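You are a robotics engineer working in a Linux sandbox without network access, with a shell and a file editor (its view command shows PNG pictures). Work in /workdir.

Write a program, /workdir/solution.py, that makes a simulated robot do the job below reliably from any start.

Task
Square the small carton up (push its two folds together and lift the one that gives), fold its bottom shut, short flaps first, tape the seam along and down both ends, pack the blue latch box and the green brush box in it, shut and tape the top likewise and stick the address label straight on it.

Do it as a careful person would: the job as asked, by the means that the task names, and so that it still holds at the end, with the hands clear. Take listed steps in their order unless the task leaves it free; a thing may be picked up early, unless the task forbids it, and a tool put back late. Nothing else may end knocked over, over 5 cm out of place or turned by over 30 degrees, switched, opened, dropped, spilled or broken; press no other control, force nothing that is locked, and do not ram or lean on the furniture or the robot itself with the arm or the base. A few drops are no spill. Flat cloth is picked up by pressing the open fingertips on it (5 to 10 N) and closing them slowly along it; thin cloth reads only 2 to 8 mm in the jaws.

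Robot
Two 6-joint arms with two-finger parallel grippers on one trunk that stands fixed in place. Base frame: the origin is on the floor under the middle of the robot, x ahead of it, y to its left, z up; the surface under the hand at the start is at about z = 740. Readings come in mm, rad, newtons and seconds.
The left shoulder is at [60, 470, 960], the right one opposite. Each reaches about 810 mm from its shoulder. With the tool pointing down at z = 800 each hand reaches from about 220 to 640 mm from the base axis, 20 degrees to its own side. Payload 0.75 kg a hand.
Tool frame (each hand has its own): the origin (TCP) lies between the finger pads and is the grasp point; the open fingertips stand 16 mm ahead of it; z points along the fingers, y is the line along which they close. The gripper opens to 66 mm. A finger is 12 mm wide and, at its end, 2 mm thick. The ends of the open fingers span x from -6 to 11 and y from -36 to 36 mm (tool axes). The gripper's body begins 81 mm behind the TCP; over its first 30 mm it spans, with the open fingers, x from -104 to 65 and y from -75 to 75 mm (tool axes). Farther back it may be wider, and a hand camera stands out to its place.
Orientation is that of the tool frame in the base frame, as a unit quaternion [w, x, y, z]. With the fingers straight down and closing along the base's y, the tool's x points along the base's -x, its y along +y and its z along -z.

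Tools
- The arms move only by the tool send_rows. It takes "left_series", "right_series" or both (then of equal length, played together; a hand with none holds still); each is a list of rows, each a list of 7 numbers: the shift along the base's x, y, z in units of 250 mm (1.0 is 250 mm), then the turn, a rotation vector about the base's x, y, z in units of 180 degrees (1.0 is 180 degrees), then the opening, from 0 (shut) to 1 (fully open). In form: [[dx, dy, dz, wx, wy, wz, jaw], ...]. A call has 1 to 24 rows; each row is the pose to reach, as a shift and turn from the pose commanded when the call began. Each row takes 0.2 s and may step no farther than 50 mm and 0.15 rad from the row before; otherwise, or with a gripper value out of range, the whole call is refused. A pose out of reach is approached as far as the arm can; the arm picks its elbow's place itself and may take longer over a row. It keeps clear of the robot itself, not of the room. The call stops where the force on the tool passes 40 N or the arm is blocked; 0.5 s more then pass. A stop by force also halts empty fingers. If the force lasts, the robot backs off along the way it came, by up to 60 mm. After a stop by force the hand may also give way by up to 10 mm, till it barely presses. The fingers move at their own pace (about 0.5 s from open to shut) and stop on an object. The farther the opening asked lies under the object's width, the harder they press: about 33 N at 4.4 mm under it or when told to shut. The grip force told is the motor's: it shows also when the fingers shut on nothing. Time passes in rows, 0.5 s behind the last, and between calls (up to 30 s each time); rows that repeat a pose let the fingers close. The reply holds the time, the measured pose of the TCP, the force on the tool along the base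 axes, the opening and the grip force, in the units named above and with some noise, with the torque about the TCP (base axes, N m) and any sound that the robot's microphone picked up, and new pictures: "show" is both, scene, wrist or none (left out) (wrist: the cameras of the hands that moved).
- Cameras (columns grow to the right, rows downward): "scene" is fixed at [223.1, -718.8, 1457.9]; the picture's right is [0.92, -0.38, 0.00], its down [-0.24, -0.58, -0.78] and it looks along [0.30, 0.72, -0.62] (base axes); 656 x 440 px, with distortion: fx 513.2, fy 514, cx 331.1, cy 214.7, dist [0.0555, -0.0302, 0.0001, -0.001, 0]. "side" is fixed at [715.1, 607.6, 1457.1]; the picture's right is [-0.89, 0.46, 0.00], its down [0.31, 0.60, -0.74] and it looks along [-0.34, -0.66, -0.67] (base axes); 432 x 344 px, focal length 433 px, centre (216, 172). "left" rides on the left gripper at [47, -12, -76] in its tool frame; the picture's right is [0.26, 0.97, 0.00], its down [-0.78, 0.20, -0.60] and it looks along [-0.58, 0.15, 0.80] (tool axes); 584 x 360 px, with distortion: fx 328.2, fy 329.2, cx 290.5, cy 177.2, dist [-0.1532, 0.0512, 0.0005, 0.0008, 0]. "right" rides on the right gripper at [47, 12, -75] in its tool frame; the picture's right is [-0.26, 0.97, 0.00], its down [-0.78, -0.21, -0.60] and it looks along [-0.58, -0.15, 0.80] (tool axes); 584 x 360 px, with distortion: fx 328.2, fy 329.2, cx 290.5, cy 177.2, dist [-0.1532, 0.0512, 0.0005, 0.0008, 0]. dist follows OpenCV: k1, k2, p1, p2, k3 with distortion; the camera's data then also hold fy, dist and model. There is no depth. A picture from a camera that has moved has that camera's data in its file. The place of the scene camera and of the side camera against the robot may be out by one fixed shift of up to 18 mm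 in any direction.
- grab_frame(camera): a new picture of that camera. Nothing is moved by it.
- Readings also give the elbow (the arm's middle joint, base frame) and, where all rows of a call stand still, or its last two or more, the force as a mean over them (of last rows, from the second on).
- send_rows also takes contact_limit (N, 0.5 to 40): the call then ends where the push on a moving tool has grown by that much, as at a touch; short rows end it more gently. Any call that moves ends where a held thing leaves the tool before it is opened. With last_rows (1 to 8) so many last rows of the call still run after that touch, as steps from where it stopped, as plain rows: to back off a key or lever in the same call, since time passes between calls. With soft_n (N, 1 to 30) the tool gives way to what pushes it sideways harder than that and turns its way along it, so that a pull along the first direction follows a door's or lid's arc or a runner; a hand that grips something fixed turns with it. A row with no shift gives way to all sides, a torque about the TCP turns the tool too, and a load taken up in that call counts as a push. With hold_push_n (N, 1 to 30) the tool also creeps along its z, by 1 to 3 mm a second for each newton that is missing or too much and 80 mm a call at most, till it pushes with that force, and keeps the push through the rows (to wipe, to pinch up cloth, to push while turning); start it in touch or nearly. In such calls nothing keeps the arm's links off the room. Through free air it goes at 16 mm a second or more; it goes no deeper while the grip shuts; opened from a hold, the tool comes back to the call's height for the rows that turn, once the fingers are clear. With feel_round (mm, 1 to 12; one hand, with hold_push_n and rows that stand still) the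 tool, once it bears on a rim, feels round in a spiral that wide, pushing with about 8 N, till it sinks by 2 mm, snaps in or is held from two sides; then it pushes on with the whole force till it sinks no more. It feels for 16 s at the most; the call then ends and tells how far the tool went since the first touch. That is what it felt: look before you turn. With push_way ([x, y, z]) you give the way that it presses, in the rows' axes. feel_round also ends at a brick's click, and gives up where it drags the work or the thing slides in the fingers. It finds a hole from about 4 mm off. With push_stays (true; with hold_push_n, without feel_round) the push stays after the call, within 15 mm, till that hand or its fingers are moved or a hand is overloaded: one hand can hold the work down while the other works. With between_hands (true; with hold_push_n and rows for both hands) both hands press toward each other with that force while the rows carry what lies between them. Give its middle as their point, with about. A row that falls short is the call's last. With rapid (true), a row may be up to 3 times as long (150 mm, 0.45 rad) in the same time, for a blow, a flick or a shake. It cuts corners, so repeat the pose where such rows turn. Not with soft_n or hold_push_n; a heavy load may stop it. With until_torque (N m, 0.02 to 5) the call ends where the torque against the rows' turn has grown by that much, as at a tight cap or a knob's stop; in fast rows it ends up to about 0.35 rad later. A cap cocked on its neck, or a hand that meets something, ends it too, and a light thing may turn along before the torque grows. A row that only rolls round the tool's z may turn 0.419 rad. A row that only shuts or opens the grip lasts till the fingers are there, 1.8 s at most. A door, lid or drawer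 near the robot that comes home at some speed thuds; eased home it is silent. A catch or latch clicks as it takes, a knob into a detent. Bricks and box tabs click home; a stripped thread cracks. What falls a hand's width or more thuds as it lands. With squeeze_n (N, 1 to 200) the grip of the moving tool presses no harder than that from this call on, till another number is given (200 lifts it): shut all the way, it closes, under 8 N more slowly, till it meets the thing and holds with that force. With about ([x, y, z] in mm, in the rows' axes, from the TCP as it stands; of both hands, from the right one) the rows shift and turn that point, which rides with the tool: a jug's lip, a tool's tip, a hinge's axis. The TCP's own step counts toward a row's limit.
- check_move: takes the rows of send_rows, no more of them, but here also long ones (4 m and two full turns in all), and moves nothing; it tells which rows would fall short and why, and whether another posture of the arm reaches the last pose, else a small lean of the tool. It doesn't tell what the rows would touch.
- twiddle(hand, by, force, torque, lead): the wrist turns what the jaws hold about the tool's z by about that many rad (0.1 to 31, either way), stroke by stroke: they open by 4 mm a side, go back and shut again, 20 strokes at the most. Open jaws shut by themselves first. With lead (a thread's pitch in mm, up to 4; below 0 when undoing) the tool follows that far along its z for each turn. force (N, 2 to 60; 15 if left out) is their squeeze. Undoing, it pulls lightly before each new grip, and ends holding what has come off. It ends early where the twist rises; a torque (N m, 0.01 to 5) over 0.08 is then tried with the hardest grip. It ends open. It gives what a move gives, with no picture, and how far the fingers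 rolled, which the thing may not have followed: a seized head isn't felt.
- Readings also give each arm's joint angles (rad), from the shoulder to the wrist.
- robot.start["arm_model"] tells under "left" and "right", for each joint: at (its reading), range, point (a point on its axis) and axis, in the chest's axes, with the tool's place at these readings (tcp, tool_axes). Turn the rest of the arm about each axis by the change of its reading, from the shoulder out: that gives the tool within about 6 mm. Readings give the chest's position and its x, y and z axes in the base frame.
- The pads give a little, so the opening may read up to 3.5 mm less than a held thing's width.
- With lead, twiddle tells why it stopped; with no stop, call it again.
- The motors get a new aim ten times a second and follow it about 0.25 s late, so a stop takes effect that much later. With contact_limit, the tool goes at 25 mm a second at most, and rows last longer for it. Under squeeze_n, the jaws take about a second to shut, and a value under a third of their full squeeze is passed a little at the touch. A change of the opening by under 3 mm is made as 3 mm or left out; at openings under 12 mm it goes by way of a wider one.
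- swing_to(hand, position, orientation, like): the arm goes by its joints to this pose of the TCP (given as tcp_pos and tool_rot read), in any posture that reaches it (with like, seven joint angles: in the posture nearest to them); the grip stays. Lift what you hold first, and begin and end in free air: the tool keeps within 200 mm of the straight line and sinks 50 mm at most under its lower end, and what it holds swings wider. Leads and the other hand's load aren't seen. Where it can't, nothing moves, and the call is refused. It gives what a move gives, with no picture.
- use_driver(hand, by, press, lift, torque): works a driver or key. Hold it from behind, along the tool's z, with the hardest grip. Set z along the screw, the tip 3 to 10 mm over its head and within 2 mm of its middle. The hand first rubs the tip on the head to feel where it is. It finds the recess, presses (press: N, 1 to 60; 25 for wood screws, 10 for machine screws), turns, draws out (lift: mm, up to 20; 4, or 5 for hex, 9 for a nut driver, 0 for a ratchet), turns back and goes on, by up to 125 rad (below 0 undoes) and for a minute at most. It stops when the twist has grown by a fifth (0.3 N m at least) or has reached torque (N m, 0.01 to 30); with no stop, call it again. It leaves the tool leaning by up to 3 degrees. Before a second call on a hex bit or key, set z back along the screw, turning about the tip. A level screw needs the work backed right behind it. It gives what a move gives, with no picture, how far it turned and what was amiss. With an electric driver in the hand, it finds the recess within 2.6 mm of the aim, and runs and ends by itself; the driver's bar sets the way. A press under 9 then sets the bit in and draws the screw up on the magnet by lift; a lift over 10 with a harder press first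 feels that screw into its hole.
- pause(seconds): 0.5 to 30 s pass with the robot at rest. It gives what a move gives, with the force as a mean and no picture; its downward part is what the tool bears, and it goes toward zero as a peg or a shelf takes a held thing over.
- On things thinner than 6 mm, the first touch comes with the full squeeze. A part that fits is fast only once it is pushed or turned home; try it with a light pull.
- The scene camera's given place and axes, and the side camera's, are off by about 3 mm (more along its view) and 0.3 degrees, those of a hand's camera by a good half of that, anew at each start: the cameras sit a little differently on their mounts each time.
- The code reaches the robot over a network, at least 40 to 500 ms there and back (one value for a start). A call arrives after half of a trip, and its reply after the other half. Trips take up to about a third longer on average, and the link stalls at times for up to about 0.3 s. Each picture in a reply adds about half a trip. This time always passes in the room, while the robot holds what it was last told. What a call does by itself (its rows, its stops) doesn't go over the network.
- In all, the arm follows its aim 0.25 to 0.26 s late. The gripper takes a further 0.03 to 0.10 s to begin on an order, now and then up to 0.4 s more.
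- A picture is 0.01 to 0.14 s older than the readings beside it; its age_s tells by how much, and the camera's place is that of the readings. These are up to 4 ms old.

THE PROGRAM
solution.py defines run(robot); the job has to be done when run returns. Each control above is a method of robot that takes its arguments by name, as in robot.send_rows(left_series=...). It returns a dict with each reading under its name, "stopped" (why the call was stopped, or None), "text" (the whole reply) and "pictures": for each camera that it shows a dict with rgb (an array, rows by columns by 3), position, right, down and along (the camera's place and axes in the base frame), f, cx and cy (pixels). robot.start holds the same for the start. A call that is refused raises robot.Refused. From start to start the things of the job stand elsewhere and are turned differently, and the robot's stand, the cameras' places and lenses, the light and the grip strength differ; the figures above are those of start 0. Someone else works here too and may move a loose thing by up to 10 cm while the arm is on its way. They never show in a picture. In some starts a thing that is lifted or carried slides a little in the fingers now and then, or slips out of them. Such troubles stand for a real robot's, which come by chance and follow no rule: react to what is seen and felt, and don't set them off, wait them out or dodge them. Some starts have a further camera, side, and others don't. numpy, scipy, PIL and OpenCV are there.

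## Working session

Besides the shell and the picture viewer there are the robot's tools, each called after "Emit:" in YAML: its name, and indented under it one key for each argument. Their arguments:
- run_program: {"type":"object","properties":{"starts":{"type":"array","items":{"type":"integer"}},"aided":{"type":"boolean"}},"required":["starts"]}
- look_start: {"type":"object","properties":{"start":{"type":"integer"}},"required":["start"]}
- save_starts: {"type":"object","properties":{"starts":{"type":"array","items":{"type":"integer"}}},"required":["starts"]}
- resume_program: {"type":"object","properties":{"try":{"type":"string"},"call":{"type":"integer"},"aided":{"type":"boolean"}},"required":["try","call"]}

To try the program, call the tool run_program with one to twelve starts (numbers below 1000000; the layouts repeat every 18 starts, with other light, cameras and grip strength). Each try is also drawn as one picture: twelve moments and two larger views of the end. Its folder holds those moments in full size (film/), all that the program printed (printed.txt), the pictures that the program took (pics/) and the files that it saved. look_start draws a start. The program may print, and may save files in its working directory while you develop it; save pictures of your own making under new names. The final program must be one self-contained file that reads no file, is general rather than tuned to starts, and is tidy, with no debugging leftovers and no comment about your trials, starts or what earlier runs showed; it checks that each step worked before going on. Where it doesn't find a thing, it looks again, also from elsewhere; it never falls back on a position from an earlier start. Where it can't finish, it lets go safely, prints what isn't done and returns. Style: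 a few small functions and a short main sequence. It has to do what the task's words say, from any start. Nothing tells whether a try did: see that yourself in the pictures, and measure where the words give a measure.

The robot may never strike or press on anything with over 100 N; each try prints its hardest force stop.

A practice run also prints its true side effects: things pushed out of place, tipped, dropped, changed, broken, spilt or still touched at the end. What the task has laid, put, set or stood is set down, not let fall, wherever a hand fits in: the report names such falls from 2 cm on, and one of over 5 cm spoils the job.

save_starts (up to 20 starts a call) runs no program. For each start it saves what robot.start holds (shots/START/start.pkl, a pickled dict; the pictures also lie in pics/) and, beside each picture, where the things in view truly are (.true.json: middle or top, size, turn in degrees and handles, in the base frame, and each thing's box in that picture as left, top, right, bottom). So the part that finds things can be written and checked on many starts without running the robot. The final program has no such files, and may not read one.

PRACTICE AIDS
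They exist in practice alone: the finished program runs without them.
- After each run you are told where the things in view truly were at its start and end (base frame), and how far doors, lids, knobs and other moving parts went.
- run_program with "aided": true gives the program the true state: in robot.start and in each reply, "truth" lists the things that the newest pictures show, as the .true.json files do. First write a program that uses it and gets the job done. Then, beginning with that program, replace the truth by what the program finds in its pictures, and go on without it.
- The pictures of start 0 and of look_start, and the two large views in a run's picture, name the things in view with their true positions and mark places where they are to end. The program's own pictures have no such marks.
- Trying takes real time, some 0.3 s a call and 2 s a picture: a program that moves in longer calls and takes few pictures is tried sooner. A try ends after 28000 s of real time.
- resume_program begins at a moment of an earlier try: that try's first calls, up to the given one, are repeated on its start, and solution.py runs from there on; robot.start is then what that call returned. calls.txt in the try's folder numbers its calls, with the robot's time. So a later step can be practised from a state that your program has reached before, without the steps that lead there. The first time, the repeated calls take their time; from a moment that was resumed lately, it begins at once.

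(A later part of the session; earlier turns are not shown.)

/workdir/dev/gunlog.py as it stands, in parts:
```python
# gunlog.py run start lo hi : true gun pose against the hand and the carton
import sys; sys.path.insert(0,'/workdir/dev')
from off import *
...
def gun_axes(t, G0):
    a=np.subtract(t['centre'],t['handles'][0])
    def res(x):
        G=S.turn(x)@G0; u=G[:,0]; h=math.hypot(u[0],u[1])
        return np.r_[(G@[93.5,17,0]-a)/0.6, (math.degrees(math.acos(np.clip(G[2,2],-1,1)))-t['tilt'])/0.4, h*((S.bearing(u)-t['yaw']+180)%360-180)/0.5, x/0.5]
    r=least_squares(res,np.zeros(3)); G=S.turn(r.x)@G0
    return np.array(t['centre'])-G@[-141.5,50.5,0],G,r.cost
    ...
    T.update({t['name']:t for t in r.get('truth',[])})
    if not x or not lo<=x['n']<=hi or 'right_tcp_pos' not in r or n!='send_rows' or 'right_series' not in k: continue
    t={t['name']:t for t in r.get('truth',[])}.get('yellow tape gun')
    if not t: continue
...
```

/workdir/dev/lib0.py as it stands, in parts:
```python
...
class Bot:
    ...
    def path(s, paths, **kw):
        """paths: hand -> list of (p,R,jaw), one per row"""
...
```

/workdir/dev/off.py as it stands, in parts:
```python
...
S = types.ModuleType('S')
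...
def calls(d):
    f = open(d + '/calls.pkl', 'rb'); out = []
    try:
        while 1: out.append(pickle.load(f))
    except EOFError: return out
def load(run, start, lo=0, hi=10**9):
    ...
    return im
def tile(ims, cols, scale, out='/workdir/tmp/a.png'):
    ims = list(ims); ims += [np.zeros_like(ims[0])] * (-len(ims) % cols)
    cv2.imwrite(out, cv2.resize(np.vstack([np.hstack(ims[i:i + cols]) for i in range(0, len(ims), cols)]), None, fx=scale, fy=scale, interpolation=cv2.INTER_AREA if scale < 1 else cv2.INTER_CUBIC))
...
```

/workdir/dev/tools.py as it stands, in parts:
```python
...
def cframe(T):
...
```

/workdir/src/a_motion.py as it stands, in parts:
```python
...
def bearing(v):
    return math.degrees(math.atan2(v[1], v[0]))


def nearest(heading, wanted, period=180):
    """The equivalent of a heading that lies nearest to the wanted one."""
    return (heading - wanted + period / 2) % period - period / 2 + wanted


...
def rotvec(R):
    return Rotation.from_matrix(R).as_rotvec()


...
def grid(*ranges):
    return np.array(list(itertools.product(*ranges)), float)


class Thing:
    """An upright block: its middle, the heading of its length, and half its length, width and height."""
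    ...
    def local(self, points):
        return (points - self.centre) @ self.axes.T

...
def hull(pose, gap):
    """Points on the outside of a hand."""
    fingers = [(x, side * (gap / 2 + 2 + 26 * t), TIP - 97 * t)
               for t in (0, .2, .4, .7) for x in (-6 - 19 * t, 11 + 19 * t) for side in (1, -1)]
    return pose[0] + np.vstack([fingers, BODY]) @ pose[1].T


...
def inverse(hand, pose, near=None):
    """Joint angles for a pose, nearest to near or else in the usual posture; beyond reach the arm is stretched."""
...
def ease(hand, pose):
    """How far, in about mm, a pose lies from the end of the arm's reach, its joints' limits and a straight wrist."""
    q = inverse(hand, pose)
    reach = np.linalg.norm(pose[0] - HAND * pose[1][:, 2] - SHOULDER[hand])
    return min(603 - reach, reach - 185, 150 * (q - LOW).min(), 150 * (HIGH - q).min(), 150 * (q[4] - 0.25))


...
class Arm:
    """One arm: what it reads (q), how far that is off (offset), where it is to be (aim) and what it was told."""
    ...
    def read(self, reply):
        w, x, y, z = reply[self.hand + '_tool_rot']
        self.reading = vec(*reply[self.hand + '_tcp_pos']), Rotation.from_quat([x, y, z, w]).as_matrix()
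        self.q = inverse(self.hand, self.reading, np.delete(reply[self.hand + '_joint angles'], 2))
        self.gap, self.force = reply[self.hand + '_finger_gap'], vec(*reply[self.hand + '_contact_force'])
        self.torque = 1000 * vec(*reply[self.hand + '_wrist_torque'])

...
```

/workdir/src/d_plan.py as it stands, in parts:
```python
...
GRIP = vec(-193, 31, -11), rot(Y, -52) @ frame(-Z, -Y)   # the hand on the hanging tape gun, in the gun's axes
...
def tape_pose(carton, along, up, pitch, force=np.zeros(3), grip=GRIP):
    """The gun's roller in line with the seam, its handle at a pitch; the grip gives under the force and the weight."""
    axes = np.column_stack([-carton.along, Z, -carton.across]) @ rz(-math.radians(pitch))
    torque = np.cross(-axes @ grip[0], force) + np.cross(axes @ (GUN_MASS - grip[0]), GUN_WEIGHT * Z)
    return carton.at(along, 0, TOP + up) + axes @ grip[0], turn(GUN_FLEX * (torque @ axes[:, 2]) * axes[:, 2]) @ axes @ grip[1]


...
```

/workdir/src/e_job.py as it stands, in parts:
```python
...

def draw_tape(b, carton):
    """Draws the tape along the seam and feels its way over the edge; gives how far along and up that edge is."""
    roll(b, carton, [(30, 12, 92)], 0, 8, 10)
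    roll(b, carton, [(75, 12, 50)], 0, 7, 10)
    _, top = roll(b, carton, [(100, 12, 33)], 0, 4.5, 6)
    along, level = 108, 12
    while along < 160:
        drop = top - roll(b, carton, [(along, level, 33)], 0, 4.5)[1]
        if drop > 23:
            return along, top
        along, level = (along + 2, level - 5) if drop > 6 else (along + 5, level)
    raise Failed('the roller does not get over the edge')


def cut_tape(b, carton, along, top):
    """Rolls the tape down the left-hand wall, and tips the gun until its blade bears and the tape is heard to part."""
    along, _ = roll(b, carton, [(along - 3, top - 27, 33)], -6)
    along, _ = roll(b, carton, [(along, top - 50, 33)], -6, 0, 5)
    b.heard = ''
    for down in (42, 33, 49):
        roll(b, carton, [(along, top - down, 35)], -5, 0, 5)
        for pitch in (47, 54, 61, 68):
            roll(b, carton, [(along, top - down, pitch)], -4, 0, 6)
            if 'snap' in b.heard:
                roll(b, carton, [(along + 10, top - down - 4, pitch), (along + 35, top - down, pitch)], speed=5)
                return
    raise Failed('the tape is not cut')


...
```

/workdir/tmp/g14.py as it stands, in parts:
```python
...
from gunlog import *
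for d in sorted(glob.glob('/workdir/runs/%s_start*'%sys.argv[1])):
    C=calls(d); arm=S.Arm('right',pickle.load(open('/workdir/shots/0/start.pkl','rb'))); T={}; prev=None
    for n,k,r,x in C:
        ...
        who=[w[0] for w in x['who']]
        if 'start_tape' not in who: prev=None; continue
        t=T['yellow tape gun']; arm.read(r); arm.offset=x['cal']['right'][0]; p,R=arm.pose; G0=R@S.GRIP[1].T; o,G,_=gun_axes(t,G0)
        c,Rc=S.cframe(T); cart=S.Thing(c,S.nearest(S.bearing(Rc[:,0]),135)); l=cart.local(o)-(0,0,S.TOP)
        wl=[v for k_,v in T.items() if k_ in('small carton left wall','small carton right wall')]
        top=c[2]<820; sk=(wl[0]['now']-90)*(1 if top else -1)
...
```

```bash
cd /workdir && python3 dev/gl.py 56 81 250 290 | cut -c1-120; echo; python3 dev/gl.py 56 81 348 358| cut -c1-120; echo;  python3 dev/gl.py 56 81 605 622| cut -c1-120; echo; python3 dev/gl.py 56 78 286 314 | cut -c1-120; echo; python3 dev/gl.py 56 80 456 472 | cut -c1-120
```

```text
#250 start_75 (-146 -1 -55) p109 err[-7  8  4] rot[ 1 -2  0] tcp[-200   35  -15] g22 
#251 start_76 (-149 -1 -56) p108 err[-5  8  6] rot[ 1 -2  1] tcp[-200   35  -15] g22 
#252 start_76 (-149 0 -54) p109 err[-7  8  4] rot[ 2 -2  0] tcp[-200   35  -15] g22 
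#253 start_77 (-126 -1 -62) p107 err[ 3 10 12] rot[ 0 -2  7] tcp[-202   36  -14] g23 rip
#255 start_80 (-125 -2 -13) p107 err[ 5 12 13] rot[-1 -2  7] tcp[-202   36  -15] g23 
#256 start_83 (-153 -4 -14) p108 err[-3 11  9] rot[ 0 -2  2] tcp[-202   36  -15] g22 
#257 start_75 (-154 -5 -61) p107 err[-2 11 10] rot[-1 -2  2] tcp[-202   36  -15] g22 
#258 start_76 (-154 -5 -61) p107 err[-1 12 11] rot[ 0 -2  2] tcp[-202   35  -15] g22 
#259 start_76 (-150 0 -57) p108 err[-5  8  8] rot[ 1 -2  1] tcp[-202   35  -15] g22 
#260 start_77 (-126 -1 -61) p107 err[ 2  9 13] rot[ 1 -2  7] tcp[-203   36  -15] g23 
#262 start_80 (-127 -2 -14) p106 err[ 6 11 15] rot[ 0 -2  7] tcp[-203   36  -15] g23 
#263 start_83 (-150 -5 -13) p108 err[-4 12 11] rot[ 0 -2  2] tcp[-205   35  -15] g22 
#264 start_75 (-148 -3 -61) p108 err[-6 13  9] rot[-1 -2  1] tcp[-204   36  -15] g22 
#265 start_76 (-149 0 -61) p108 err[-3 11 11] rot[ 0 -2  2] tcp[-205   35  -16] g22 
#266 start_77 (-126 -2 -63) p107 err[ 1 12 14] rot[ 0 -2  6] tcp[-205   37  -15] g23 
#268 start_80 (-127 -2 -18) p106 err[ 4 11 16] rot[ 0 -2  7] tcp[-205   36  -15] g23 
#269 start_83 (-152 0 -17) p107 err[-2  9 14] rot[ 1 -2  2] tcp[-206   36  -15] g22 
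#270 start_75 (-150 -2 -64) p108 err[-5  9 12] rot[ 1 -2  2] tcp[-206   35  -15] g22 
#271 start_76 (-150 -4 -65) p108 err[-1 10 15] rot[ 0 -2  2] tcp[-206   35  -15] g22 
#272 start_76 (-151 -2 -64) p107 err[-1  8 14] rot[ 1 -1  2] tcp[-205   35  -15] g22 
#273 start_77 (-124 -7 -63) p107 err[ 3 16 18] rot[-4 -3  8] tcp[-207   37  -16] g24 
#275 start_80 (-125 -13 -16) p106 err[11 23 22] rot[-8 -4  9] tcp[-207   37  -16] g25 
#276 start_83 (-169 -6 -26) p102 err[15 12 24] rot[-6 -1  8] tcp[-208   37  -17] g24 
#283 put_ba36 (-161 0 20) p107 err[-2  6 18] rot[-2  0  2] tcp[-209   36  -18] g22 
#284 put_ba37 (-186 26 37) p133 err[-13   2  12] rot[-2  0  2] tcp[-207   29  -16] g22 snap
#285 put_ba37 (-404 -9 -10) p89 err[-2 -3 14] rot[4 1 1] tcp[-203   29   -8] g22 
#286 put_ba37 (-530 -174 -112) p51 err[ 6 -5  9] rot[-4  0  1] tcp[-204   36   -8] g22 
#287 put_ba38 (-573 -150 -146) p7 err[  42  -23 -108] rot[ -3 -36  -2] tcp[-199   37   -7] g22 
#288 put_ba40 (-570 -154 -152) p0 err[  44  -23 -128] rot[  0 -42  -1] tcp[-198   37   -6] g22 

#348 start_76 (-149 -2 -54) p109 err[-4 -3  2] rot[0 1 0] tcp[-196   35  -10] g22 
#349 start_76 (-150 0 -54) p109 err[-4 -4  3] rot[0 1 1] tcp[-197   35  -11] g22 
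#350 start_77 (-125 0 -59) p107 err[ 4 -3  8] rot[0 1 6] tcp[-197   36  -10] g23 
#352 start_80 (-125 0 -11) p107 err[ 3 -3  8] rot[0 1 7] tcp[-198   36  -10] g23 rip, rip
#353 start_85 (-102 3 14) p103 err[ 1 -6  8] rot[2 1 2] tcp[-199   35  -10] g22 
#354 start_85 (-83 1 14) p99 err[-1 -5  7] rot[0 1 1] tcp[-199   35  -10] g22 
#355 start_86 (-77 0 9) p98 err[-2 -6  6] rot[1 1 0] tcp[-199   35  -10] g22 rip
#356 start_87 (-45 0 9) p99 err[-2 -7  7] rot[2 1 0] tcp[-199   35   -9] g22 rip

#605 start_76 (-147 -1 -55) p109 err[-5 -9  3] rot[2 2 0] tcp[-197   35   -9] g22 
#606 start_76 (-150 -3 -54) p109 err[-5 -6  3] rot[-1  1  0] tcp[-197   36   -9] g22 
#607 start_77 (-125 -3 -58) p108 err[ 1 -9  8] rot[1 2 6] tcp[-198   36   -9] g23 rip
#609 start_80 (-124 -1 -10) p108 err[ 3 -9  9] rot[2 2 6] tcp[-198   36   -9] g23 
#610 start_83 (-154 -3 -12) p107 err[-1 -5  8] rot[1 1 2] tcp[-199   36  -10] g22 
#611 start_75 (-153 -5 -60) p108 err[-1 -7  7] rot[1 1 2] tcp[-199   35   -9] g22 
#612 start_76 (-150 -5 -59) p108 err[-4 -6  6] rot[1 1 1] tcp[-199   35   -9] g22 
#613 start_76 (-152 -1 -56) p108 err[ 0 -8  8] rot[2 2 2] tcp[-199   35   -9] g22 
#614 start_77 (-126 -1 -63) p107 err[ 1 -7 14] rot[0 2 7] tcp[-204   37   -9] g23 
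#616 start_80 (-125 -3 -14) p107 err[ 2 -7 15] rot[-1  2  7] tcp[-205   37   -9] g23 snap, rip
#617 start_85 (-101 0 10) p103 err[ -3 -10  13] rot[2 2 1] tcp[-205   35   -9] g22 
#618 start_85 (-84 0 10) p99 err[-1 -9 13] rot[0 2 1] tcp[-205   35   -9] g22 
#619 start_86 (-77 0 9) p98 err[-3 -9 12] rot[0 2 0] tcp[-205   35   -8] g22 rip
#620 start_87 (-44 1 8) p99 err[-1 -9 14] rot[1 2 0] tcp[-205   35   -9] g22 rip

#287 start_75 (-151 2 -56) p110 err[3 5 2] rot[ 2 -2  0] tcp[-194   29  -10] g22 
#288 start_77 (-126 0 -59) p108 err[9 9 7] rot[-2 -2  6] tcp[-195   31  -11] g23 
#290 start_80 (-125 3 -11) p108 err[11  7  9] rot[ 1 -2  6] tcp[-195   30  -10] g23 
#291 start_83 (-151 0 -9) p110 err[2 7 3] rot[ 1 -2  0] tcp[-195   30  -11] g22 
#292 start_75 (-154 0 -60) p108 err[4 6 5] rot[ 2 -2  1] tcp[-196   30  -10] g22 
#293 start_76 (-153 1 -58) p109 err[1 5 4] rot[ 1 -2  1] tcp[-196   30  -10] g22 
#294 start_77 (-127 -1 -59) p108 err[ 8 11  8] rot[-3 -3  6] tcp[-196   31  -11] g23 
#296 start_80 (-125 -2 -12) p108 err[ 8 11  9] rot[-2 -3  6] tcp[-197   31  -11] g23 
#297 start_83 (-151 -5 -14) p109 err[2 9 6] rot[-1 -3  1] tcp[-198   30  -11] g22 
#298 start_75 (-151 1 -60) p109 err[0 8 5] rot[ 1 -2  1] tcp[-198   30  -11] g22 
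#299 start_76 (-151 1 -59) p109 err[1 8 5] rot[ 1 -2  1] tcp[-198   30  -11] g22 
#300 start_77 (-126 0 -62) p109 err[3 8 8] rot[ 0 -2  4] tcp[-199   31  -11] g22 
#302 start_80 (-126 0 -15) p108 err[ 6  9 10] rot[ 0 -3  5] tcp[-199   30  -11] g23 
#303 start_83 (-152 0 -14) p109 err[1 9 7] rot[ 1 -3  1] tcp[-199   30  -11] g22 
#304 start_75 (-151 -2 -63) p109 err[0 8 7] rot[ 0 -3  1] tcp[-200   30  -11] g22 
#305 start_76 (-150 -3 -61) p109 err[-1  9  6] rot[ 0 -3  1] tcp[-199   30  -11] g22 
#306 start_77 (-124 -6 -65) p107 err[11 16 15] rot[-5 -4  8] tcp[-201   31  -11] g24 
#308 start_80 (-124 -8 -17) p107 err[14 18 17] rot[-5 -4  9] tcp[-201   30  -11] g24 rip, rip
#309 start_85 (-122 -3 3) p99 err[20 14 16] rot[-4 -3  6] tcp[-202   30  -12] g23 
#310 start_85 (-85 -6 10) p100 err[ 3 15 11] rot[-2 -4  0] tcp[-203   30  -12] g22 
#311 start_86 (-78 -6 9) p99 err[ 2 15 11] rot[ 0 -4 -1] tcp[-203   29  -12] g22 rip
#312 start_87 (-44 -8 9) p101 err[ 2 17 10] rot[ 0 -5 -1] tcp[-202   30  -11] g22 rip

#456 start_75 (-149 -1 -55) p109 err[-3  2  6] rot[ 0 -2  1] tcp[-200   35   -6] g22 
#457 start_76 (-148 0 -54) p109 err[-3  3  7] rot[ 0 -2  0] tcp[-200   35   -6] g22 
#458 start_77 (-124 -3 -58) p108 err[0 2 9] rot[ 0 -2  6] tcp[-201   36   -6] g23 rip
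#460 start_80 (-126 -1 -12) p107 err[ 5  1 13] rot[ 0 -2  7] tcp[-201   36   -5] g23 
#461 start_83 (-151 -4 -11) p108 err[ 0  3 10] rot[-1 -2  2] tcp[-201   35   -6] g22 
#462 start_75 (-151 -7 -59) p108 err[ 0  4 11] rot[-1 -2  2] tcp[-202   35   -6] g22 
#463 start_76 (-154 -3 -58) p108 err[-2  2 10] rot[ 0 -2  2] tcp[-202   35   -6] g22 
#464 start_77 (-124 -5 -59) p108 err[ 0  5 11] rot[-1 -3  6] tcp[-202   36   -6] g23 
#466 start_80 (-125 -4 -12) p108 err[ 0  3 12] rot[-1 -2  6] tcp[-203   36   -6] g23 snap, rip
#467 start_85 (-102 -2 10) p103 err[ 2  3 13] rot[ 1 -2  2] tcp[-204   35   -6] g22 
#468 start_85 (-83 -2 14) p99 err[-4  3 10] rot[ 0 -2  1] tcp[-203   35   -7] g22 
#469 start_86 (-79 -4 9) p98 err[ 0  4 11] rot[ 0 -2  0] tcp[-203   34   -7] g22 rip
#470 start_87 (-46 -3 9) p99 err[-2  4 10] rot[ 0 -2  0] tcp[-203   34   -7] g22 rip
```

```bash
cd /workdir && cat > tmp/g15.py <<'E'
import sys; sys.path.insert(0,'/workdir/dev')
from gunlog import *
for run in sys.argv[1:]:
  for d in sorted(glob.glob('/workdir/runs/%s_start*'%run)):
    C=calls(d); arm=S.Arm('right',pickle.load(open('/workdir/shots/0/start.pkl','rb'))); T={}; last=None; line=None
    for n,k,r,x in C:
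        T.update({t['name']:t for t in r.get('truth',[])})
        if not x or n not in('send_rows','pause'): continue
        who=[w[0] for w in x['who']]
        h=r['text'].partition('heard')[2].partition('\n')[0][2:].replace('rip','r').replace('snap','S').replace(', ','')
        if 'start_tape' not in who: last=None; continue
        t=T['yellow tape gun']; arm.read(r); arm.offset=x['cal']['right'][0]; p,R=arm.pose; G0=R@S.GRIP[1].T; o,G,_=gun_axes(t,G0)
        c,Rc=S.cframe(T); cart=S.Thing(c,S.nearest(S.bearing(Rc[:,0]),135)); l=cart.local(o)-(0,0,S.TOP)
        wl=[v for k_,v in T.items() if k_ in('small carton left wall','small carton right wall')]
        top=c[2]<820; sk=(wl[0]['now']-90)*(1 if top else -1)
        w=cart.axes@G[:,2]; u=cart.axes@G[:,0]
        if n=='pause': line='%s %s %s #%d c(%d %d %d) p%d dyaw %4.1f vrot %2.0f [%s|%s]'%(run,d[-2:],'top' if top else 'bot',x['n'],*l,math.degrees(math.atan2(-u[2],-u[0])),math.degrees(math.asin(w[0]))-sk,np.degrees(S.rotvec(G0.T@G))[1],last,h)
        elif line: print(line,'-> z%d %s'%(l[2],h or 'NONE')); line=None
        last=h
E
python3 tmp/g15.py 056 055 054 053 2>&1 | cut -c1-100
```

```text
056 72 bot #334 c(-125 6 -54) p110 dyaw -0.2 vrot -3 [r|] -> z-4 r
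056 73 bot #268 c(-124 2 -59) p108 dyaw -2.4 vrot -0 [|] -> z-13 rr
056 73 top #498 c(-125 3 -61) p107 dyaw  1.8 vrot -0 [r|] -> z-14 Srr
056 74 bot #262 c(-124 -3 -56) p108 dyaw -1.3 vrot -2 [r|] -> z-9 rr
056 74 top #507 c(-125 0 -60) p108 dyaw  1.6 vrot -1 [rSr|] -> z-12 Srr
056 75 bot #253 c(-126 1 -58) p109 dyaw -1.7 vrot -0 [|] -> z-11 rr
056 75 top #477 c(-124 -4 -57) p110 dyaw  1.5 vrot -1 [r|] -> z-13 Srr
056 76 bot #260 c(-125 2 -59) p108 dyaw -1.0 vrot  1 [|] -> z-11 rr
056 76 top #489 c(-124 0 -55) p108 dyaw -0.6 vrot  1 [rSr|] -> z-10 Srr
056 77 bot #235 c(-125 -3 -61) p107 dyaw -0.6 vrot  0 [|] -> z-12 rr
056 77 top #470 c(-126 0 -59) p107 dyaw  0.1 vrot  1 [rSr|] -> z-9 Srr
056 78 bot #289 c(-125 0 -58) p109 dyaw -2.0 vrot -3 [|] -> z-11 NONE
056 78 bot #295 c(-127 -1 -59) p108 dyaw  0.3 vrot -3 [|] -> z-12 NONE
056 78 bot #301 c(-126 0 -62) p109 dyaw -2.8 vrot -2 [|] -> z-15 NONE
056 78 bot #307 c(-124 -6 -65) p107 dyaw -1.8 vrot -4 [|] -> z-17 rr
056 78 top #551 c(-126 -2 -60) p108 dyaw -0.2 vrot -3 [|] -> z-13 r
056 78 top #640 c(-125 -6 -63) p107 dyaw -0.9 vrot -2 [r|] -> z-15 Srr
056 79 bot #253 c(-124 -4 -56) p110 dyaw -0.4 vrot -0 [r|] -> z-9 r
056 79 top #474 c(-125 0 -53) p109 dyaw  1.2 vrot -1 [r|] -> z-6 rr
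056 80 bot #230 c(-124 0 -55) p109 dyaw -1.1 vrot -2 [r|] -> z-6 r
056 80 top #459 c(-125 -4 -59) p108 dyaw  0.9 vrot -2 [r|] -> z-12 NONE
056 80 top #465 c(-125 -4 -60) p108 dyaw  3.1 vrot -2 [|] -> z-12 Sr
056 80 top #556 c(-125 -5 -61) p107 dyaw  0.4 vrot -2 [r|] -> z-12 Srr
056 80 top #636 c(-126 -3 -56) p107 dyaw  1.5 vrot -2 [rSr|] -> z-8 Sr
056 81 bot #254 c(-125 -2 -62) p107 dyaw -1.3 vrot -2 [r|] -> z-13 NONE
056 81 bot #261 c(-126 -1 -61) p107 dyaw  2.9 vrot -2 [|] -> z-14 NONE
056 81 bot #267 c(-126 -2 -63) p107 dyaw -4.4 vrot -2 [|] -> z-18 NONE
056 81 bot #274 c(-124 -7 -63) p107 dyaw -1.5 vrot -3 [|] -> z-16 NONE
056 81 bot #351 c(-125 0 -59) p107 dyaw -1.3 vrot  1 [|] -> z-11 rr
056 81 top #608 c(-125 -3 -57) p108 dyaw  1.6 vrot  2 [r|] -> z-10 NONE
056 81 top #615 c(-126 -1 -63) p107 dyaw  3.4 vrot  2 [|] -> z-14 Sr
055 55 bot #332 c(-126 0 -62) p108 dyaw -2.8 vrot -0 [|] -> z-13 rr
055 63 bot #261 c(-127 0 -59) p108 dyaw -2.7 vrot -1 [r|] -> z-10 rr
054 37 bot #265 c(-126 -12 -64) p107 dyaw -6.6 vrot -2 [|] -> z-18 NONE
054 37 bot #271 c(-127 -32 -68) p106 dyaw -17.2 vrot -7 [|] -> z-23 NONE
054 37 bot #277 c(-129 -47 -72) p104 dyaw -22.8 vrot -10 [|] -> z-23 NONE
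054 37 bot #339 c(-127 -3 -64) p107 dyaw -3.9 vrot -1 [|] -> z-18 rr
054 37 top #564 c(-126 -13 -67) p106 dyaw -0.9 vrot -2 [r|] -> z-19 rSrr
054 39 bot #246 c(-126 9 -54) p108 dyaw -1.7 vrot  1 [r|] -> z-8 r
054 40 bot #271 c(-125 10 -55) p108 dyaw -2.1 vrot  2 [r|] -> z-12 r
054 40 top #504 c(-126 9 -53) p108 dyaw  3.0 vrot  2 [r|] -> z-8 r
054 40 top #597 c(-127 6 -49) p108 dyaw  1.4 vrot  2 [r|] -> z2 rr
054 42 bot #279 c(-126 -7 -65) p107 dyaw -3.7 vrot -2 [|] -> z-15 rr
054 42 top #516 c(-125 -1 -65) p107 dyaw  2.5 vrot -1 [r|] -> z-19 Srr
054 43 bot #263 c(-125 -11 -60) p108 dyaw -1.4 vrot -2 [r|] -> z-13 NONE
054 43 bot #268 c(-127 -28 -64) p106 dyaw -12.1 vrot -6 [|] -> z-17 NONE
054 43 bot #274 c(-130 -47 -66) p105 dyaw -21.4 vrot -11 [|] -> z-19 NONE
054 43 bot #336 c(-126 -13 -65) p107 dyaw -5.2 vrot -3 [|] -> z-20 NONE
054 43 bot #342 c(-128 -32 -69) p106 dyaw -16.3 vrot -7 [|] -> z-24 NONE
054 43 bot #348 c(-126 -44 -72) p106 dyaw -20.2 vrot -9 [|] -> z-27 NONE
054 43 bot #409 c(-125 -10 -61) p107 dyaw -3.7 vrot -2 [|] -> z-15 r
054 46 bot #269 c(-127 4 -55) p109 dyaw -0.8 vrot  2 [r|] -> z-10 r
054 46 bot #365 c(-125 6 -52) p109 dyaw -4.5 vrot  1 [r|] -> z-8 rr
054 46 bot #459 c(-125 16 -58) p108 dyaw -1.3 vrot  3 [r|] -> z-11 r
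054 50 bot #357 c(-126 -12 -53) p108 dyaw -6.8 vrot -4 [r|] -> z-11 NONE
054 50 bot #362 c(-126 -27 -57) p108 dyaw -13.1 vrot -7 [|] -> z-9 NONE
054 50 bot #367 c(-128 -51 -54) p107 dyaw -22.0 vrot -13 [|] -> z-7 NONE
054 50 bot #434 c(-126 -6 -54) p109 dyaw -4.6 vrot -2 [r|] -> z-8 rr
054 50 bot #541 c(-127 -17 -57) p108 dyaw -5.7 vrot -4 [|] -> z-14 NONE
054 50 bot #548 c(-128 -30 -61) p107 dyaw -13.0 vrot -7 [|] -> z-14 NONE
054 50 bot #553 c(-128 -56 -57) p106 dyaw -23.5 vrot -14 [|] -> z-12 NONE
053 19 bot #246 c(-126 -3 -58) p108 dyaw -3.6 vrot -1 [r|] -> z-13 r
053 27 bot #261 c(-125 -10 -62) p107 dyaw -1.6 vrot -1 [|] -> z-15 rr
053 28 bot #303 c(-126 4 -61) p108 dyaw -0.7 vrot  1 [|] -> z-14 rr
053 30 bot #256 c(-127 16 -72) p107 dyaw -1.6 vrot  4 [|] -> z-22 NONE
053 30 bot #261 c(-124 15 -70) p108 dyaw -1.4 vrot  4 [|] -> z-26 r
053 30 bot #361 c(-120 6 -64) p107 dyaw -4.0 vrot -0 [|] -> z-17 rr
053 30 bot #456 c(-125 2 -63) p107 dyaw -1.5 vrot  1 [|] -> z-15 rr
053 32 bot #264 c(-125 -13 -58) p108 dyaw -3.9 vrot -3 [|] -> z-12 NONE
053 32 bot #270 c(-127 -34 -59) p107 dyaw -16.2 vrot -7 [|] -> z-14 NONE
053 32 bot #275 c(-129 -48 -61) p106 dyaw -22.3 vrot -12 [|] -> z-13 NONE
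053 32 bot #338 c(-126 7 -55) p108 dyaw -2.1 vrot -0 [r|] -> z-9 r
053 33 bot #255 c(-126 1 -63) p107 dyaw -2.0 vrot -0 [|] -> z-16 rr
```

```bash
cd /workdir && cat > tmp/p1.py <<'E'
import sys; sys.path.insert(0,'/workdir/dev')
from off import *
for d in sorted(glob.glob('/workdir/runs/056_start*'))+sorted(glob.glob('/workdir/runs/055_start*')):
    st=pickle.load(open(d+'/mark_2.pkl','rb')); w=st['places']['work']; c=S.Thing(w['centre'],w['heading'])
    out=[]
    for z in (S.ON_FLAPS,S.ON_BOTTOM):
        c=S.Thing((*w['centre'][:2],z),w['heading'])
        for pitch in (110,120,130,140):
            pose=S.tape_pose(c,-150,-47,pitch); out.append('%4d'%S.ease('right',pose))
        out.append('|')
    pose=S.tape_pose(c,-150,-47,130); pose0=S.tape_pose(c,-150,-47,110)
    print(d[-2:],c.place,*out,np.degrees(S.inverse('right',pose0)).round(),np.degrees(S.inverse('right',pose)).round(),S.hull(pose,22).min(0).round(),(pose[0]+(S.GUN_HULL-S.GRIP[0])@S.GRIP[1]@pose[1].T).min(0).round())
E
python3 tmp/p1.py; grep -c . runs/056_start78/log.txt; for s in 72 73 74 75 76 77 78 79 80 81; do python3 - <<E
import sys; sys.path.insert(0,'/workdir/dev')
from off import *
C=calls('/workdir/runs/056_start$s'); print($s, max(r.get('right_gripper_force',0) for n,k,r,x in C if x and 'take_gun' in [w[0] for w in x['who']]), end='; ')
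E
done
```

```text
72 [ 370. -115.  137.]   89   70   52   35 |  114   93   69   45 | [  9.  23.  85.  45.  58. -51.] [  0.  41.  68.  56.  76. -49.] [ 519. -520.  904.] [ 448. -390.  780.]
73 [ 370. -115.  137.]   89   70   52   35 |  114   93   69   45 | [  9.  23.  85.  45.  58. -51.] [  0.  41.  68.  56.  76. -49.] [ 519. -520.  904.] [ 448. -390.  780.]
74 [ 320. -115.  144.]  100   79   59   41 |  119  103   76   50 | [ 11.  21.  89.  46.  60. -56.] [  3.  40.  71.  55.  78. -53.] [ 500. -492.  904.] [ 411. -357.  780.]
75 [ 370. -115.  137.]   89   70   52   35 |  114   93   69   45 | [  9.  23.  85.  45.  58. -51.] [  0.  41.  68.  56.  76. -49.] [ 519. -520.  904.] [ 448. -390.  780.]
76 [ 390. -115.  137.]   71   52   33   15 |   99   74   49   25 | [  8.  27.  79.  44.  60. -50.] [  0.  46.  59.  55.  78. -46.] [ 539. -520.  904.] [ 468. -390.  780.]
77 [ 370. -115.  137.]   89   70   52   35 |  114   93   69   45 | [  9.  23.  85.  45.  58. -51.] [  0.  41.  68.  56.  76. -49.] [ 519. -520.  904.] [ 448. -390.  780.]
78 [ 370. -115.  137.]   89   70   52   35 |  114   93   69   45 | [  9.  23.  85.  45.  58. -51.] [  0.  41.  68.  56.  76. -49.] [ 519. -520.  904.] [ 448. -390.  780.]
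79 [ 330. -145.  144.]   96   72   50   31 |  125   96   67   41 | [  7.  22.  87.  45.  63. -58.] [ -0.  42.  67.  54.  82. -53.] [ 510. -522.  904.] [ 421. -387.  780.]
80 [ 370. -115.  137.]   89   70   52   35 |  114   93   69   45 | [  9.  23.  85.  45.  58. -51.] [  0.  41.  68.  56.  76. -49.] [ 519. -520.  904.] [ 448. -390.  780.]
81 [ 370. -115.  137.]   89   70   52   35 |  114   93   69   45 | [  9.  23.  85.  45.  58. -51.] [  0.  41.  68.  56.  76. -49.] [ 519. -520.  904.] [ 448. -390.  780.]
55 [ 370. -115.  137.]   89   70   52   35 |  114   93   69   45 | [  9.  23.  85.  45.  58. -51.] [  0.  41.  68.  56.  76. -49.] [ 519. -520.  904.] [ 448. -390.  780.]
56 [ 320. -115.  144.]  100   79   59   41 |  119  103   76   50 | [ 11.  21.  89.  46.  60. -56.] [  3.  40.  71.  55.  78. -53.] [ 500. -492.  904.] [ 411. -357.  780.]
57 [ 370. -115.  137.]   89   70   52   35 |  114   93   69   45 | [  9.  23.  85.  45.  58. -51.] [  0.  41.  68.  56.  76. -49.] [ 519. -520.  904.] [ 448. -390.  780.]
60 [ 370. -115.  137.]   89   70   52   35 |  114   93   69   45 | [  9.  23.  85.  45.  58. -51.] [  0.  41.  68.  56.  76. -49.] [ 519. -520.  904.] [ 448. -390.  780.]
61 [ 330. -145.  144.]   96   72   50   31 |  125   96   67   41 | [  7.  22.  87.  45.  63. -58.] [ -0.  42.  67.  54.  82. -53.] [ 510. -522.  904.] [ 421. -387.  780.]
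63 [ 370. -115.  137.]   89   70   52   35 |  114   93   69   45 | [  9.  23.  85.  45.  58. -51.] [  0.  41.  68.  56.  76. -49.] [ 519. -520.  904.] [ 448. -390.  780.]
64 [ 370. -115.  137.]   89   70   52   35 |  114   93   69   45 | [  9.  23.  85.  45.  58. -51.] [  0.  41.  68.  56.  76. -49.] [ 519. -520.  904.] [ 448. -390.  780.]
68 [ 370. -115.  137.]   89   70   52   35 |  114   93   69   45 | [  9.  23.  85.  45.  58. -51.] [  0.  41.  68.  56.  76. -49.] [ 519. -520.  904.] [ 448. -390.  780.]
560
72 32.1; 73 23.7; 74 28.0; 75 33.1; 76 28.6; 77 27.3; 78 21.8; 79 32.7; 80 22.1; 81 21.2; 
```

```bash
cd /workdir && cat > tmp/g16.py <<'E'
import sys; sys.path.insert(0,'/workdir/dev')
from gunlog import *
for run in sys.argv[1:]:
  for d in sorted(glob.glob('/workdir/runs/%s_start*'%run)):
    C=calls(d); arm=S.Arm('right',pickle.load(open('/workdir/shots/0/start.pkl','rb'))); T={}; hist=[]; line=None
    for n,k,r,x in C:
        T.update({t['name']:t for t in r.get('truth',[])})
        if not x or n not in('send_rows','pause'): continue
        who=[w[0] for w in x['who']]
        h=r['text'].partition('heard')[2].partition('\n')[0][2:].replace('rip','r').replace('snap','S').replace(', ','')
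        if 'start_tape' not in who: continue
        t=T['yellow tape gun']; arm.read(r); arm.offset=x['cal']['right'][0]; p,R=arm.pose; G0=R@S.GRIP[1].T; o,G,_=gun_axes(t,G0)
        c,Rc=S.cframe(T); cart=S.Thing(c,S.nearest(S.bearing(Rc[:,0]),135)); l=cart.local(o)-(0,0,S.TOP)
        rot=np.degrees(S.rotvec(G0.T@G))[2]; tq=arm.torque@G0[:,2]; top=c[2]<820
        s='rot%4.1f g%.1f tq%5.0f F%4.1f z%d'%(rot,arm.gap,tq,(cart.axes@arm.force)[0],l[2])
        if n=='pause': line='%s %s G%2.0f | %s | %s [%s]'%(d[-2:],'top' if top else 'bot',r['right_gripper_force'],hist[-2][0],s,hist[-1][1])
        elif line: print(line,'|',s,h or 'NONE'); line=None
        hist.append((s,h))
E
python3 tmp/g16.py 056
```

```text
72 bot G33 | rot-0.3 g21.6 tq  148 F 3.5 z-54 | rot 3.4 g22.2 tq 1022 F-4.3 z-54 [r] | rot 4.4 g22.5 tq  678 F-7.4 z-4 r
73 bot G24 | rot 0.3 g21.9 tq   42 F 1.6 z-56 | rot 5.6 g22.7 tq  868 F-4.9 z-59 [] | rot 6.2 g23.0 tq  621 F-7.6 z-13 rr
73 top G24 | rot 0.1 g21.9 tq   78 F 0.0 z-54 | rot 6.3 g23.0 tq  918 F-2.0 z-61 [r] | rot 6.4 g23.0 tq  574 F-6.5 z-14 Srr
74 bot G28 | rot 0.6 g21.7 tq  189 F 0.8 z-53 | rot 5.2 g22.4 tq  945 F-6.1 z-56 [r] | rot 6.1 g22.8 tq  787 F-2.9 z-9 rr
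74 top G28 | rot 0.2 g21.7 tq  105 F 4.4 z-53 | rot 6.0 g22.8 tq  999 F-6.3 z-60 [rSr] | rot 6.5 g22.8 tq  797 F-3.6 z-12 Srr
75 bot G33 | rot 0.6 g21.8 tq   51 F-0.9 z-56 | rot 3.6 g22.0 tq  938 F-7.4 z-58 [] | rot 4.1 g22.2 tq  992 F-8.1 z-11 rr
75 top G33 | rot 0.6 g21.8 tq   64 F-1.5 z-56 | rot 3.5 g22.2 tq 1124 F-6.9 z-57 [r] | rot 4.2 g22.2 tq  732 F-9.4 z-13 Srr
76 bot G29 | rot 0.8 g21.6 tq   -5 F-2.0 z-54 | rot 5.3 g22.4 tq  820 F-8.2 z-59 [] | rot 5.9 g22.7 tq  734 F-7.6 z-11 rr
76 top G29 | rot 0.1 g21.6 tq  116 F 3.6 z-52 | rot 5.0 g22.4 tq  961 F-4.0 z-55 [rSr] | rot 6.1 g22.7 tq  832 F-1.2 z-10 Srr
77 bot G28 | rot 1.0 g21.7 tq   22 F-1.9 z-56 | rot 6.0 g22.6 tq  997 F-4.7 z-61 [] | rot 7.0 g22.9 tq  796 F-2.0 z-12 rr
77 top G28 | rot 1.4 g21.7 tq  106 F 0.1 z-54 | rot 6.3 g22.6 tq  870 F-6.8 z-59 [rSr] | rot 6.8 g22.8 tq  849 F-5.9 z-9 Srr
78 bot G22 | rot 0.4 g21.9 tq  -52 F-1.7 z-56 | rot 5.2 g22.8 tq  647 F-5.1 z-58 [] | rot 6.1 g23.1 tq  555 F-2.2 z-11 NONE
78 bot G23 | rot 1.1 g21.9 tq  132 F 1.2 z-58 | rot 5.9 g22.8 tq  599 F-5.6 z-59 [] | rot 6.2 g23.1 tq  699 F-2.5 z-12 NONE
78 bot G22 | rot 0.8 g21.9 tq  121 F 3.7 z-59 | rot 4.1 g22.5 tq  659 F-3.6 z-62 [] | rot 4.9 g22.8 tq  565 F-2.0 z-15 NONE
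78 bot G22 | rot 0.8 g21.9 tq  142 F 1.7 z-61 | rot 7.9 g24.0 tq  873 F-7.3 z-65 [] | rot 8.5 g24.3 tq  772 F-2.6 z-17 rr
78 top G22 | rot 0.4 g21.9 tq  174 F 0.9 z-55 | rot 5.5 g22.8 tq  705 F-5.9 z-60 [] | rot 6.6 g23.1 tq  463 F-6.2 z-13 r
78 top G22 | rot 0.5 g21.9 tq  101 F-1.0 z-57 | rot 6.6 g23.1 tq  792 F-4.0 z-63 [r] | rot 6.7 g23.1 tq  795 F-3.2 z-15 Srr
79 bot G33 | rot-0.2 g21.6 tq  125 F-1.2 z-53 | rot 3.2 g22.1 tq 1108 F-7.3 z-56 [r] | rot 4.4 g22.1 tq 1069 F-2.1 z-9 r
79 top G33 | rot 0.5 g21.6 tq   23 F-0.6 z-55 | rot 4.1 g22.1 tq  873 F-6.3 z-53 [r] | rot 4.7 g22.4 tq 1046 F-4.5 z-6 rr
80 bot G22 | rot-0.1 g22.0 tq   11 F-3.0 z-51 | rot 5.4 g22.7 tq  783 F-4.9 z-55 [r] | rot 5.8 g23.0 tq  716 F-4.4 z-6 r
80 top G22 | rot 0.4 g22.0 tq -113 F-3.0 z-54 | rot 6.2 g23.0 tq  864 F-3.3 z-59 [r] | rot 6.8 g23.0 tq  610 F-6.0 z-12 NONE
80 top G22 | rot 2.1 g22.0 tq  125 F-0.7 z-58 | rot 6.3 g23.0 tq  838 F-3.9 z-60 [] | rot 6.3 g23.0 tq  868 F-3.1 z-12 Sr
80 top G22 | rot 0.2 g22.0 tq   27 F-3.5 z-53 | rot 6.5 g23.0 tq  813 F-5.1 z-61 [r] | rot 6.9 g23.0 tq  846 F-5.0 z-12 Srr
80 top G22 | rot 0.0 g22.0 tq   26 F-3.1 z-52 | rot 6.7 g23.0 tq  865 F-4.4 z-56 [rSr] | rot 6.6 g23.0 tq  832 F-2.8 z-8 Sr
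81 bot G21 | rot 0.1 g21.8 tq  112 F 0.1 z-54 | rot 6.3 g23.1 tq  740 F-5.6 z-62 [r] | rot 6.5 g23.2 tq  536 F-7.8 z-13 NONE
81 bot G21 | rot 1.1 g21.9 tq   53 F-1.4 z-57 | rot 6.9 g23.3 tq  863 F-4.9 z-61 [] | rot 7.4 g23.3 tq  618 F-4.4 z-14 NONE
81 bot G21 | rot 1.5 g21.9 tq   28 F-0.9 z-61 | rot 5.8 g22.9 tq  625 F-6.3 z-63 [] | rot 6.5 g23.0 tq  566 F-5.1 z-18 NONE
81 bot G21 | rot 2.3 g22.0 tq  -62 F-2.7 z-64 | rot 8.2 g24.2 tq  991 F-9.0 z-63 [] | rot 9.1 g24.6 tq  683 F-8.5 z-16 NONE
81 bot G21 | rot 0.6 g21.8 tq   35 F 2.7 z-54 | rot 6.5 g23.1 tq  724 F-4.8 z-59 [] | rot 6.6 g23.2 tq  879 F-3.6 z-11 rr
81 top G20 | rot 0.5 g21.8 tq   70 F-0.4 z-54 | rot 5.6 g22.8 tq  749 F-2.0 z-57 [r] | rot 5.8 g23.0 tq  627 F-6.0 z-10 NONE
81 top G21 | rot 1.5 g21.8 tq  -59 F-1.0 z-56 | rot 6.7 g23.2 tq  817 F-2.9 z-63 [] | rot 6.6 g23.2 tq  758 F-3.9 z-14 Sr
```

```bash
cd /workdir && cat > tmp/g17.py <<'E'
import sys; sys.path.insert(0,'/workdir/dev')
from gunlog import *
import matplotlib; matplotlib.use('Agg'); import matplotlib.pyplot as plt
fig,ax=plt.subplots(2,5,figsize=(15,6.4)); rows=[]
for d in sorted(glob.glob('/workdir/runs/056_start*')):
    C=calls(d); arm=S.Arm('right',pickle.load(open('/workdir/shots/0/start.pkl','rb'))); T={}; P=[]
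    for n,k,r,x in C:
        T.update({t['name']:t for t in r.get('truth',[])})
        if not x or n not in('send_rows','pause'): continue
        who=[w[0] for w in x['who']]; ph=[i for i,w in enumerate(('start_tape','draw_tape','cut_tape')) if w in who]
        if not ph: continue
        t=T['yellow tape gun']; arm.read(r); arm.offset=x['cal']['right'][0]; p,R=arm.pose; G0=R@S.GRIP[1].T; o,G,_=gun_axes(t,G0)
        P.append((arm.torque@G0[:,2],np.degrees(S.rotvec(G0.T@G))[2],ph[0],arm.gap,r['right_gripper_force']))
    P=np.array(P); rows.append((P[:,4].mean(),d[-2:],P))
for a,(G,s,P) in zip(ax.ravel(),sorted(rows,key=lambda r:r[0])):
    a.scatter(P[:,0],P[:,1],c=['rgb'[int(i)] for i in P[:,2]],s=8); k=(P[:,0]@P[:,1])/(P[:,0]@P[:,0]); a.set_title('%s G%.0f k%.1f'%(s,G,k*1000)); a.set_xlim(-1300,1400); a.set_ylim(-11,11); a.grid()
plt.tight_layout(); plt.savefig('tmp/a.png',dpi=80)
E
python3 tmp/g17.py
```

```text
Traceback (most recent call last):
  File "/workdir/tmp/g17.py", line 3, in <module>
    import matplotlib; matplotlib.use('Agg'); import matplotlib.pyplot as plt
    ^^^^^^^^^^^^^^^^^
ModuleNotFoundError: No module named 'matplotlib'
```

View /workdir/tmp/a.png

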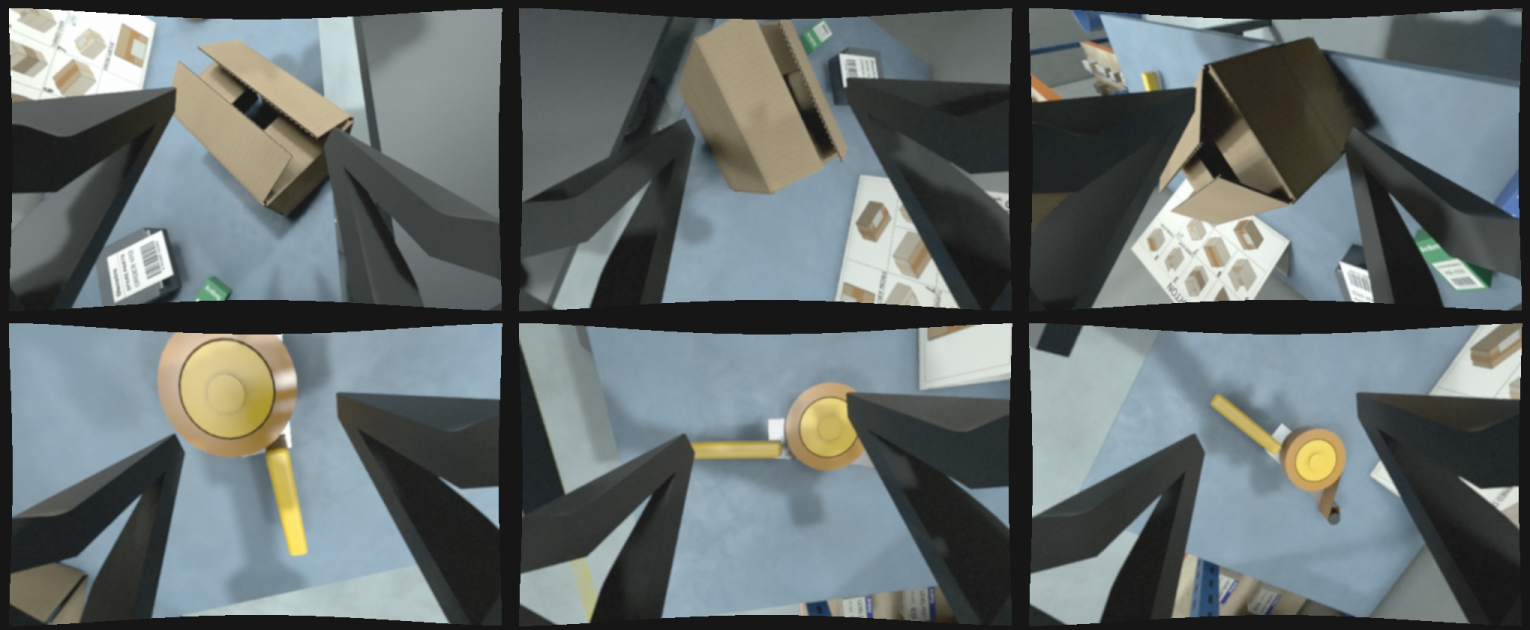

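```bash
cd /workdir && python3 - <<'E'
s=open('tmp/g17.py').read()
s=s.replace("import matplotlib; matplotlib.use('Agg'); import matplotlib.pyplot as plt\n","").replace("fig,ax=plt.subplots(2,5,figsize=(15,6.4)); ","")
s=s[:s.index('for a,(G')]+'''
bins=[-1300,-900,-600,-300,0,300,600,900,1400]
print('bins',bins)
for G,s,P in sorted(rows,key=lambda r:r[0]):
    k=(P[:,0]@P[:,1])/(P[:,0]@P[:,0]); i=np.digitize(P[:,1]/k,bins); j=np.digitize(P[:,0],bins)
    print(s,'G%.0f k%.1f kG2 %.0f res %.1f'%(G,k*1000,k*1000*G*G,(P[:,1]-k*P[:,0]).std()),' '.join('%5.1f'%P[j==m,1].mean() if (j==m).any() else '  -  ' for m in range(1,9)),'| far',[(int(p[0]),round(p[1],1)) for p in P[P[:,2]==2][:3]])
'''
open('tmp/g17.py','w').write(s)
E
python3 tmp/g17.py | sed 's/np.float64//g'
```

```text
bins [-1300, -900, -600, -300, 0, 300, 600, 900, 1400]
81 G21 k7.9 kG2 3452 res 1.7  -6.6  -6.4  -1.7   0.6   2.1   6.3   6.6   8.1 | far [(-1027, (-6.7)), (-884, (-6.7)), (-812, (-6.6))]
80 G22 k7.5 kG2 3593 res 2.1  -7.9  -7.9  -0.3  -0.4   2.5   -     6.2   -   | far [(-1315, (-8.3)), (-816, (-8.5)), (-928, (-8.1))]
78 G22 k9.0 kG2 4350 res 2.2  -8.4  -8.8  -1.0  -0.5   3.1   5.4   6.2   -   | far [(-966, (-8.3)), (-965, (-9.6)), (-1041, (-9.0))]
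73 G24 k6.6 kG2 3786 res 2.2  -6.0  -6.2  -1.4  -0.9   3.4   5.4   5.9   6.1 | far [(-1013, (-5.6)), (-936, (-5.7)), (-795, (-6.0))]
74 G28 k6.1 kG2 4725 res 1.9  -6.1  -6.4  -0.0  -0.2   2.6   4.3   6.3   5.7 | far [(-1122, (-5.2)), (-1058, (-6.2)), (-887, (-6.2))]
77 G28 k5.8 kG2 4479 res 1.8  -5.4  -5.6  -0.4   0.3   2.3   3.9   6.5   6.0 | far [(-1253, (-5.2)), (-845, (-5.6)), (-926, (-5.4))]
76 G29 k6.0 kG2 4949 res 1.9  -6.6  -6.6  -3.0   0.2   0.7   1.5   5.6   5.0 | far [(-1438, (-7.2)), (-651, (-6.4)), (-828, (-6.7))]
79 G33 k4.8 kG2 5179 res 1.9  -5.6  -6.0  -1.4   0.6   1.8   3.9   4.1   4.0 | far [(-1248, (-4.7)), (-780, (-6.1)), (-1049, (-5.8))]
72 G33 k5.6 kG2 5988 res 1.6  -6.7  -7.1  -2.3  -0.1   0.0   2.0   4.4   3.4 | far [(-1371, (-6.9)), (-989, (-6.7)), (-825, (-7.6))]
75 G33 k4.5 kG2 4906 res 1.8  -4.8  -4.8  -0.1   0.3   1.8   4.1   4.1   3.7 | far [(-1042, (-4.1)), (-949, (-4.6)), (-779, (-4.5))]
```

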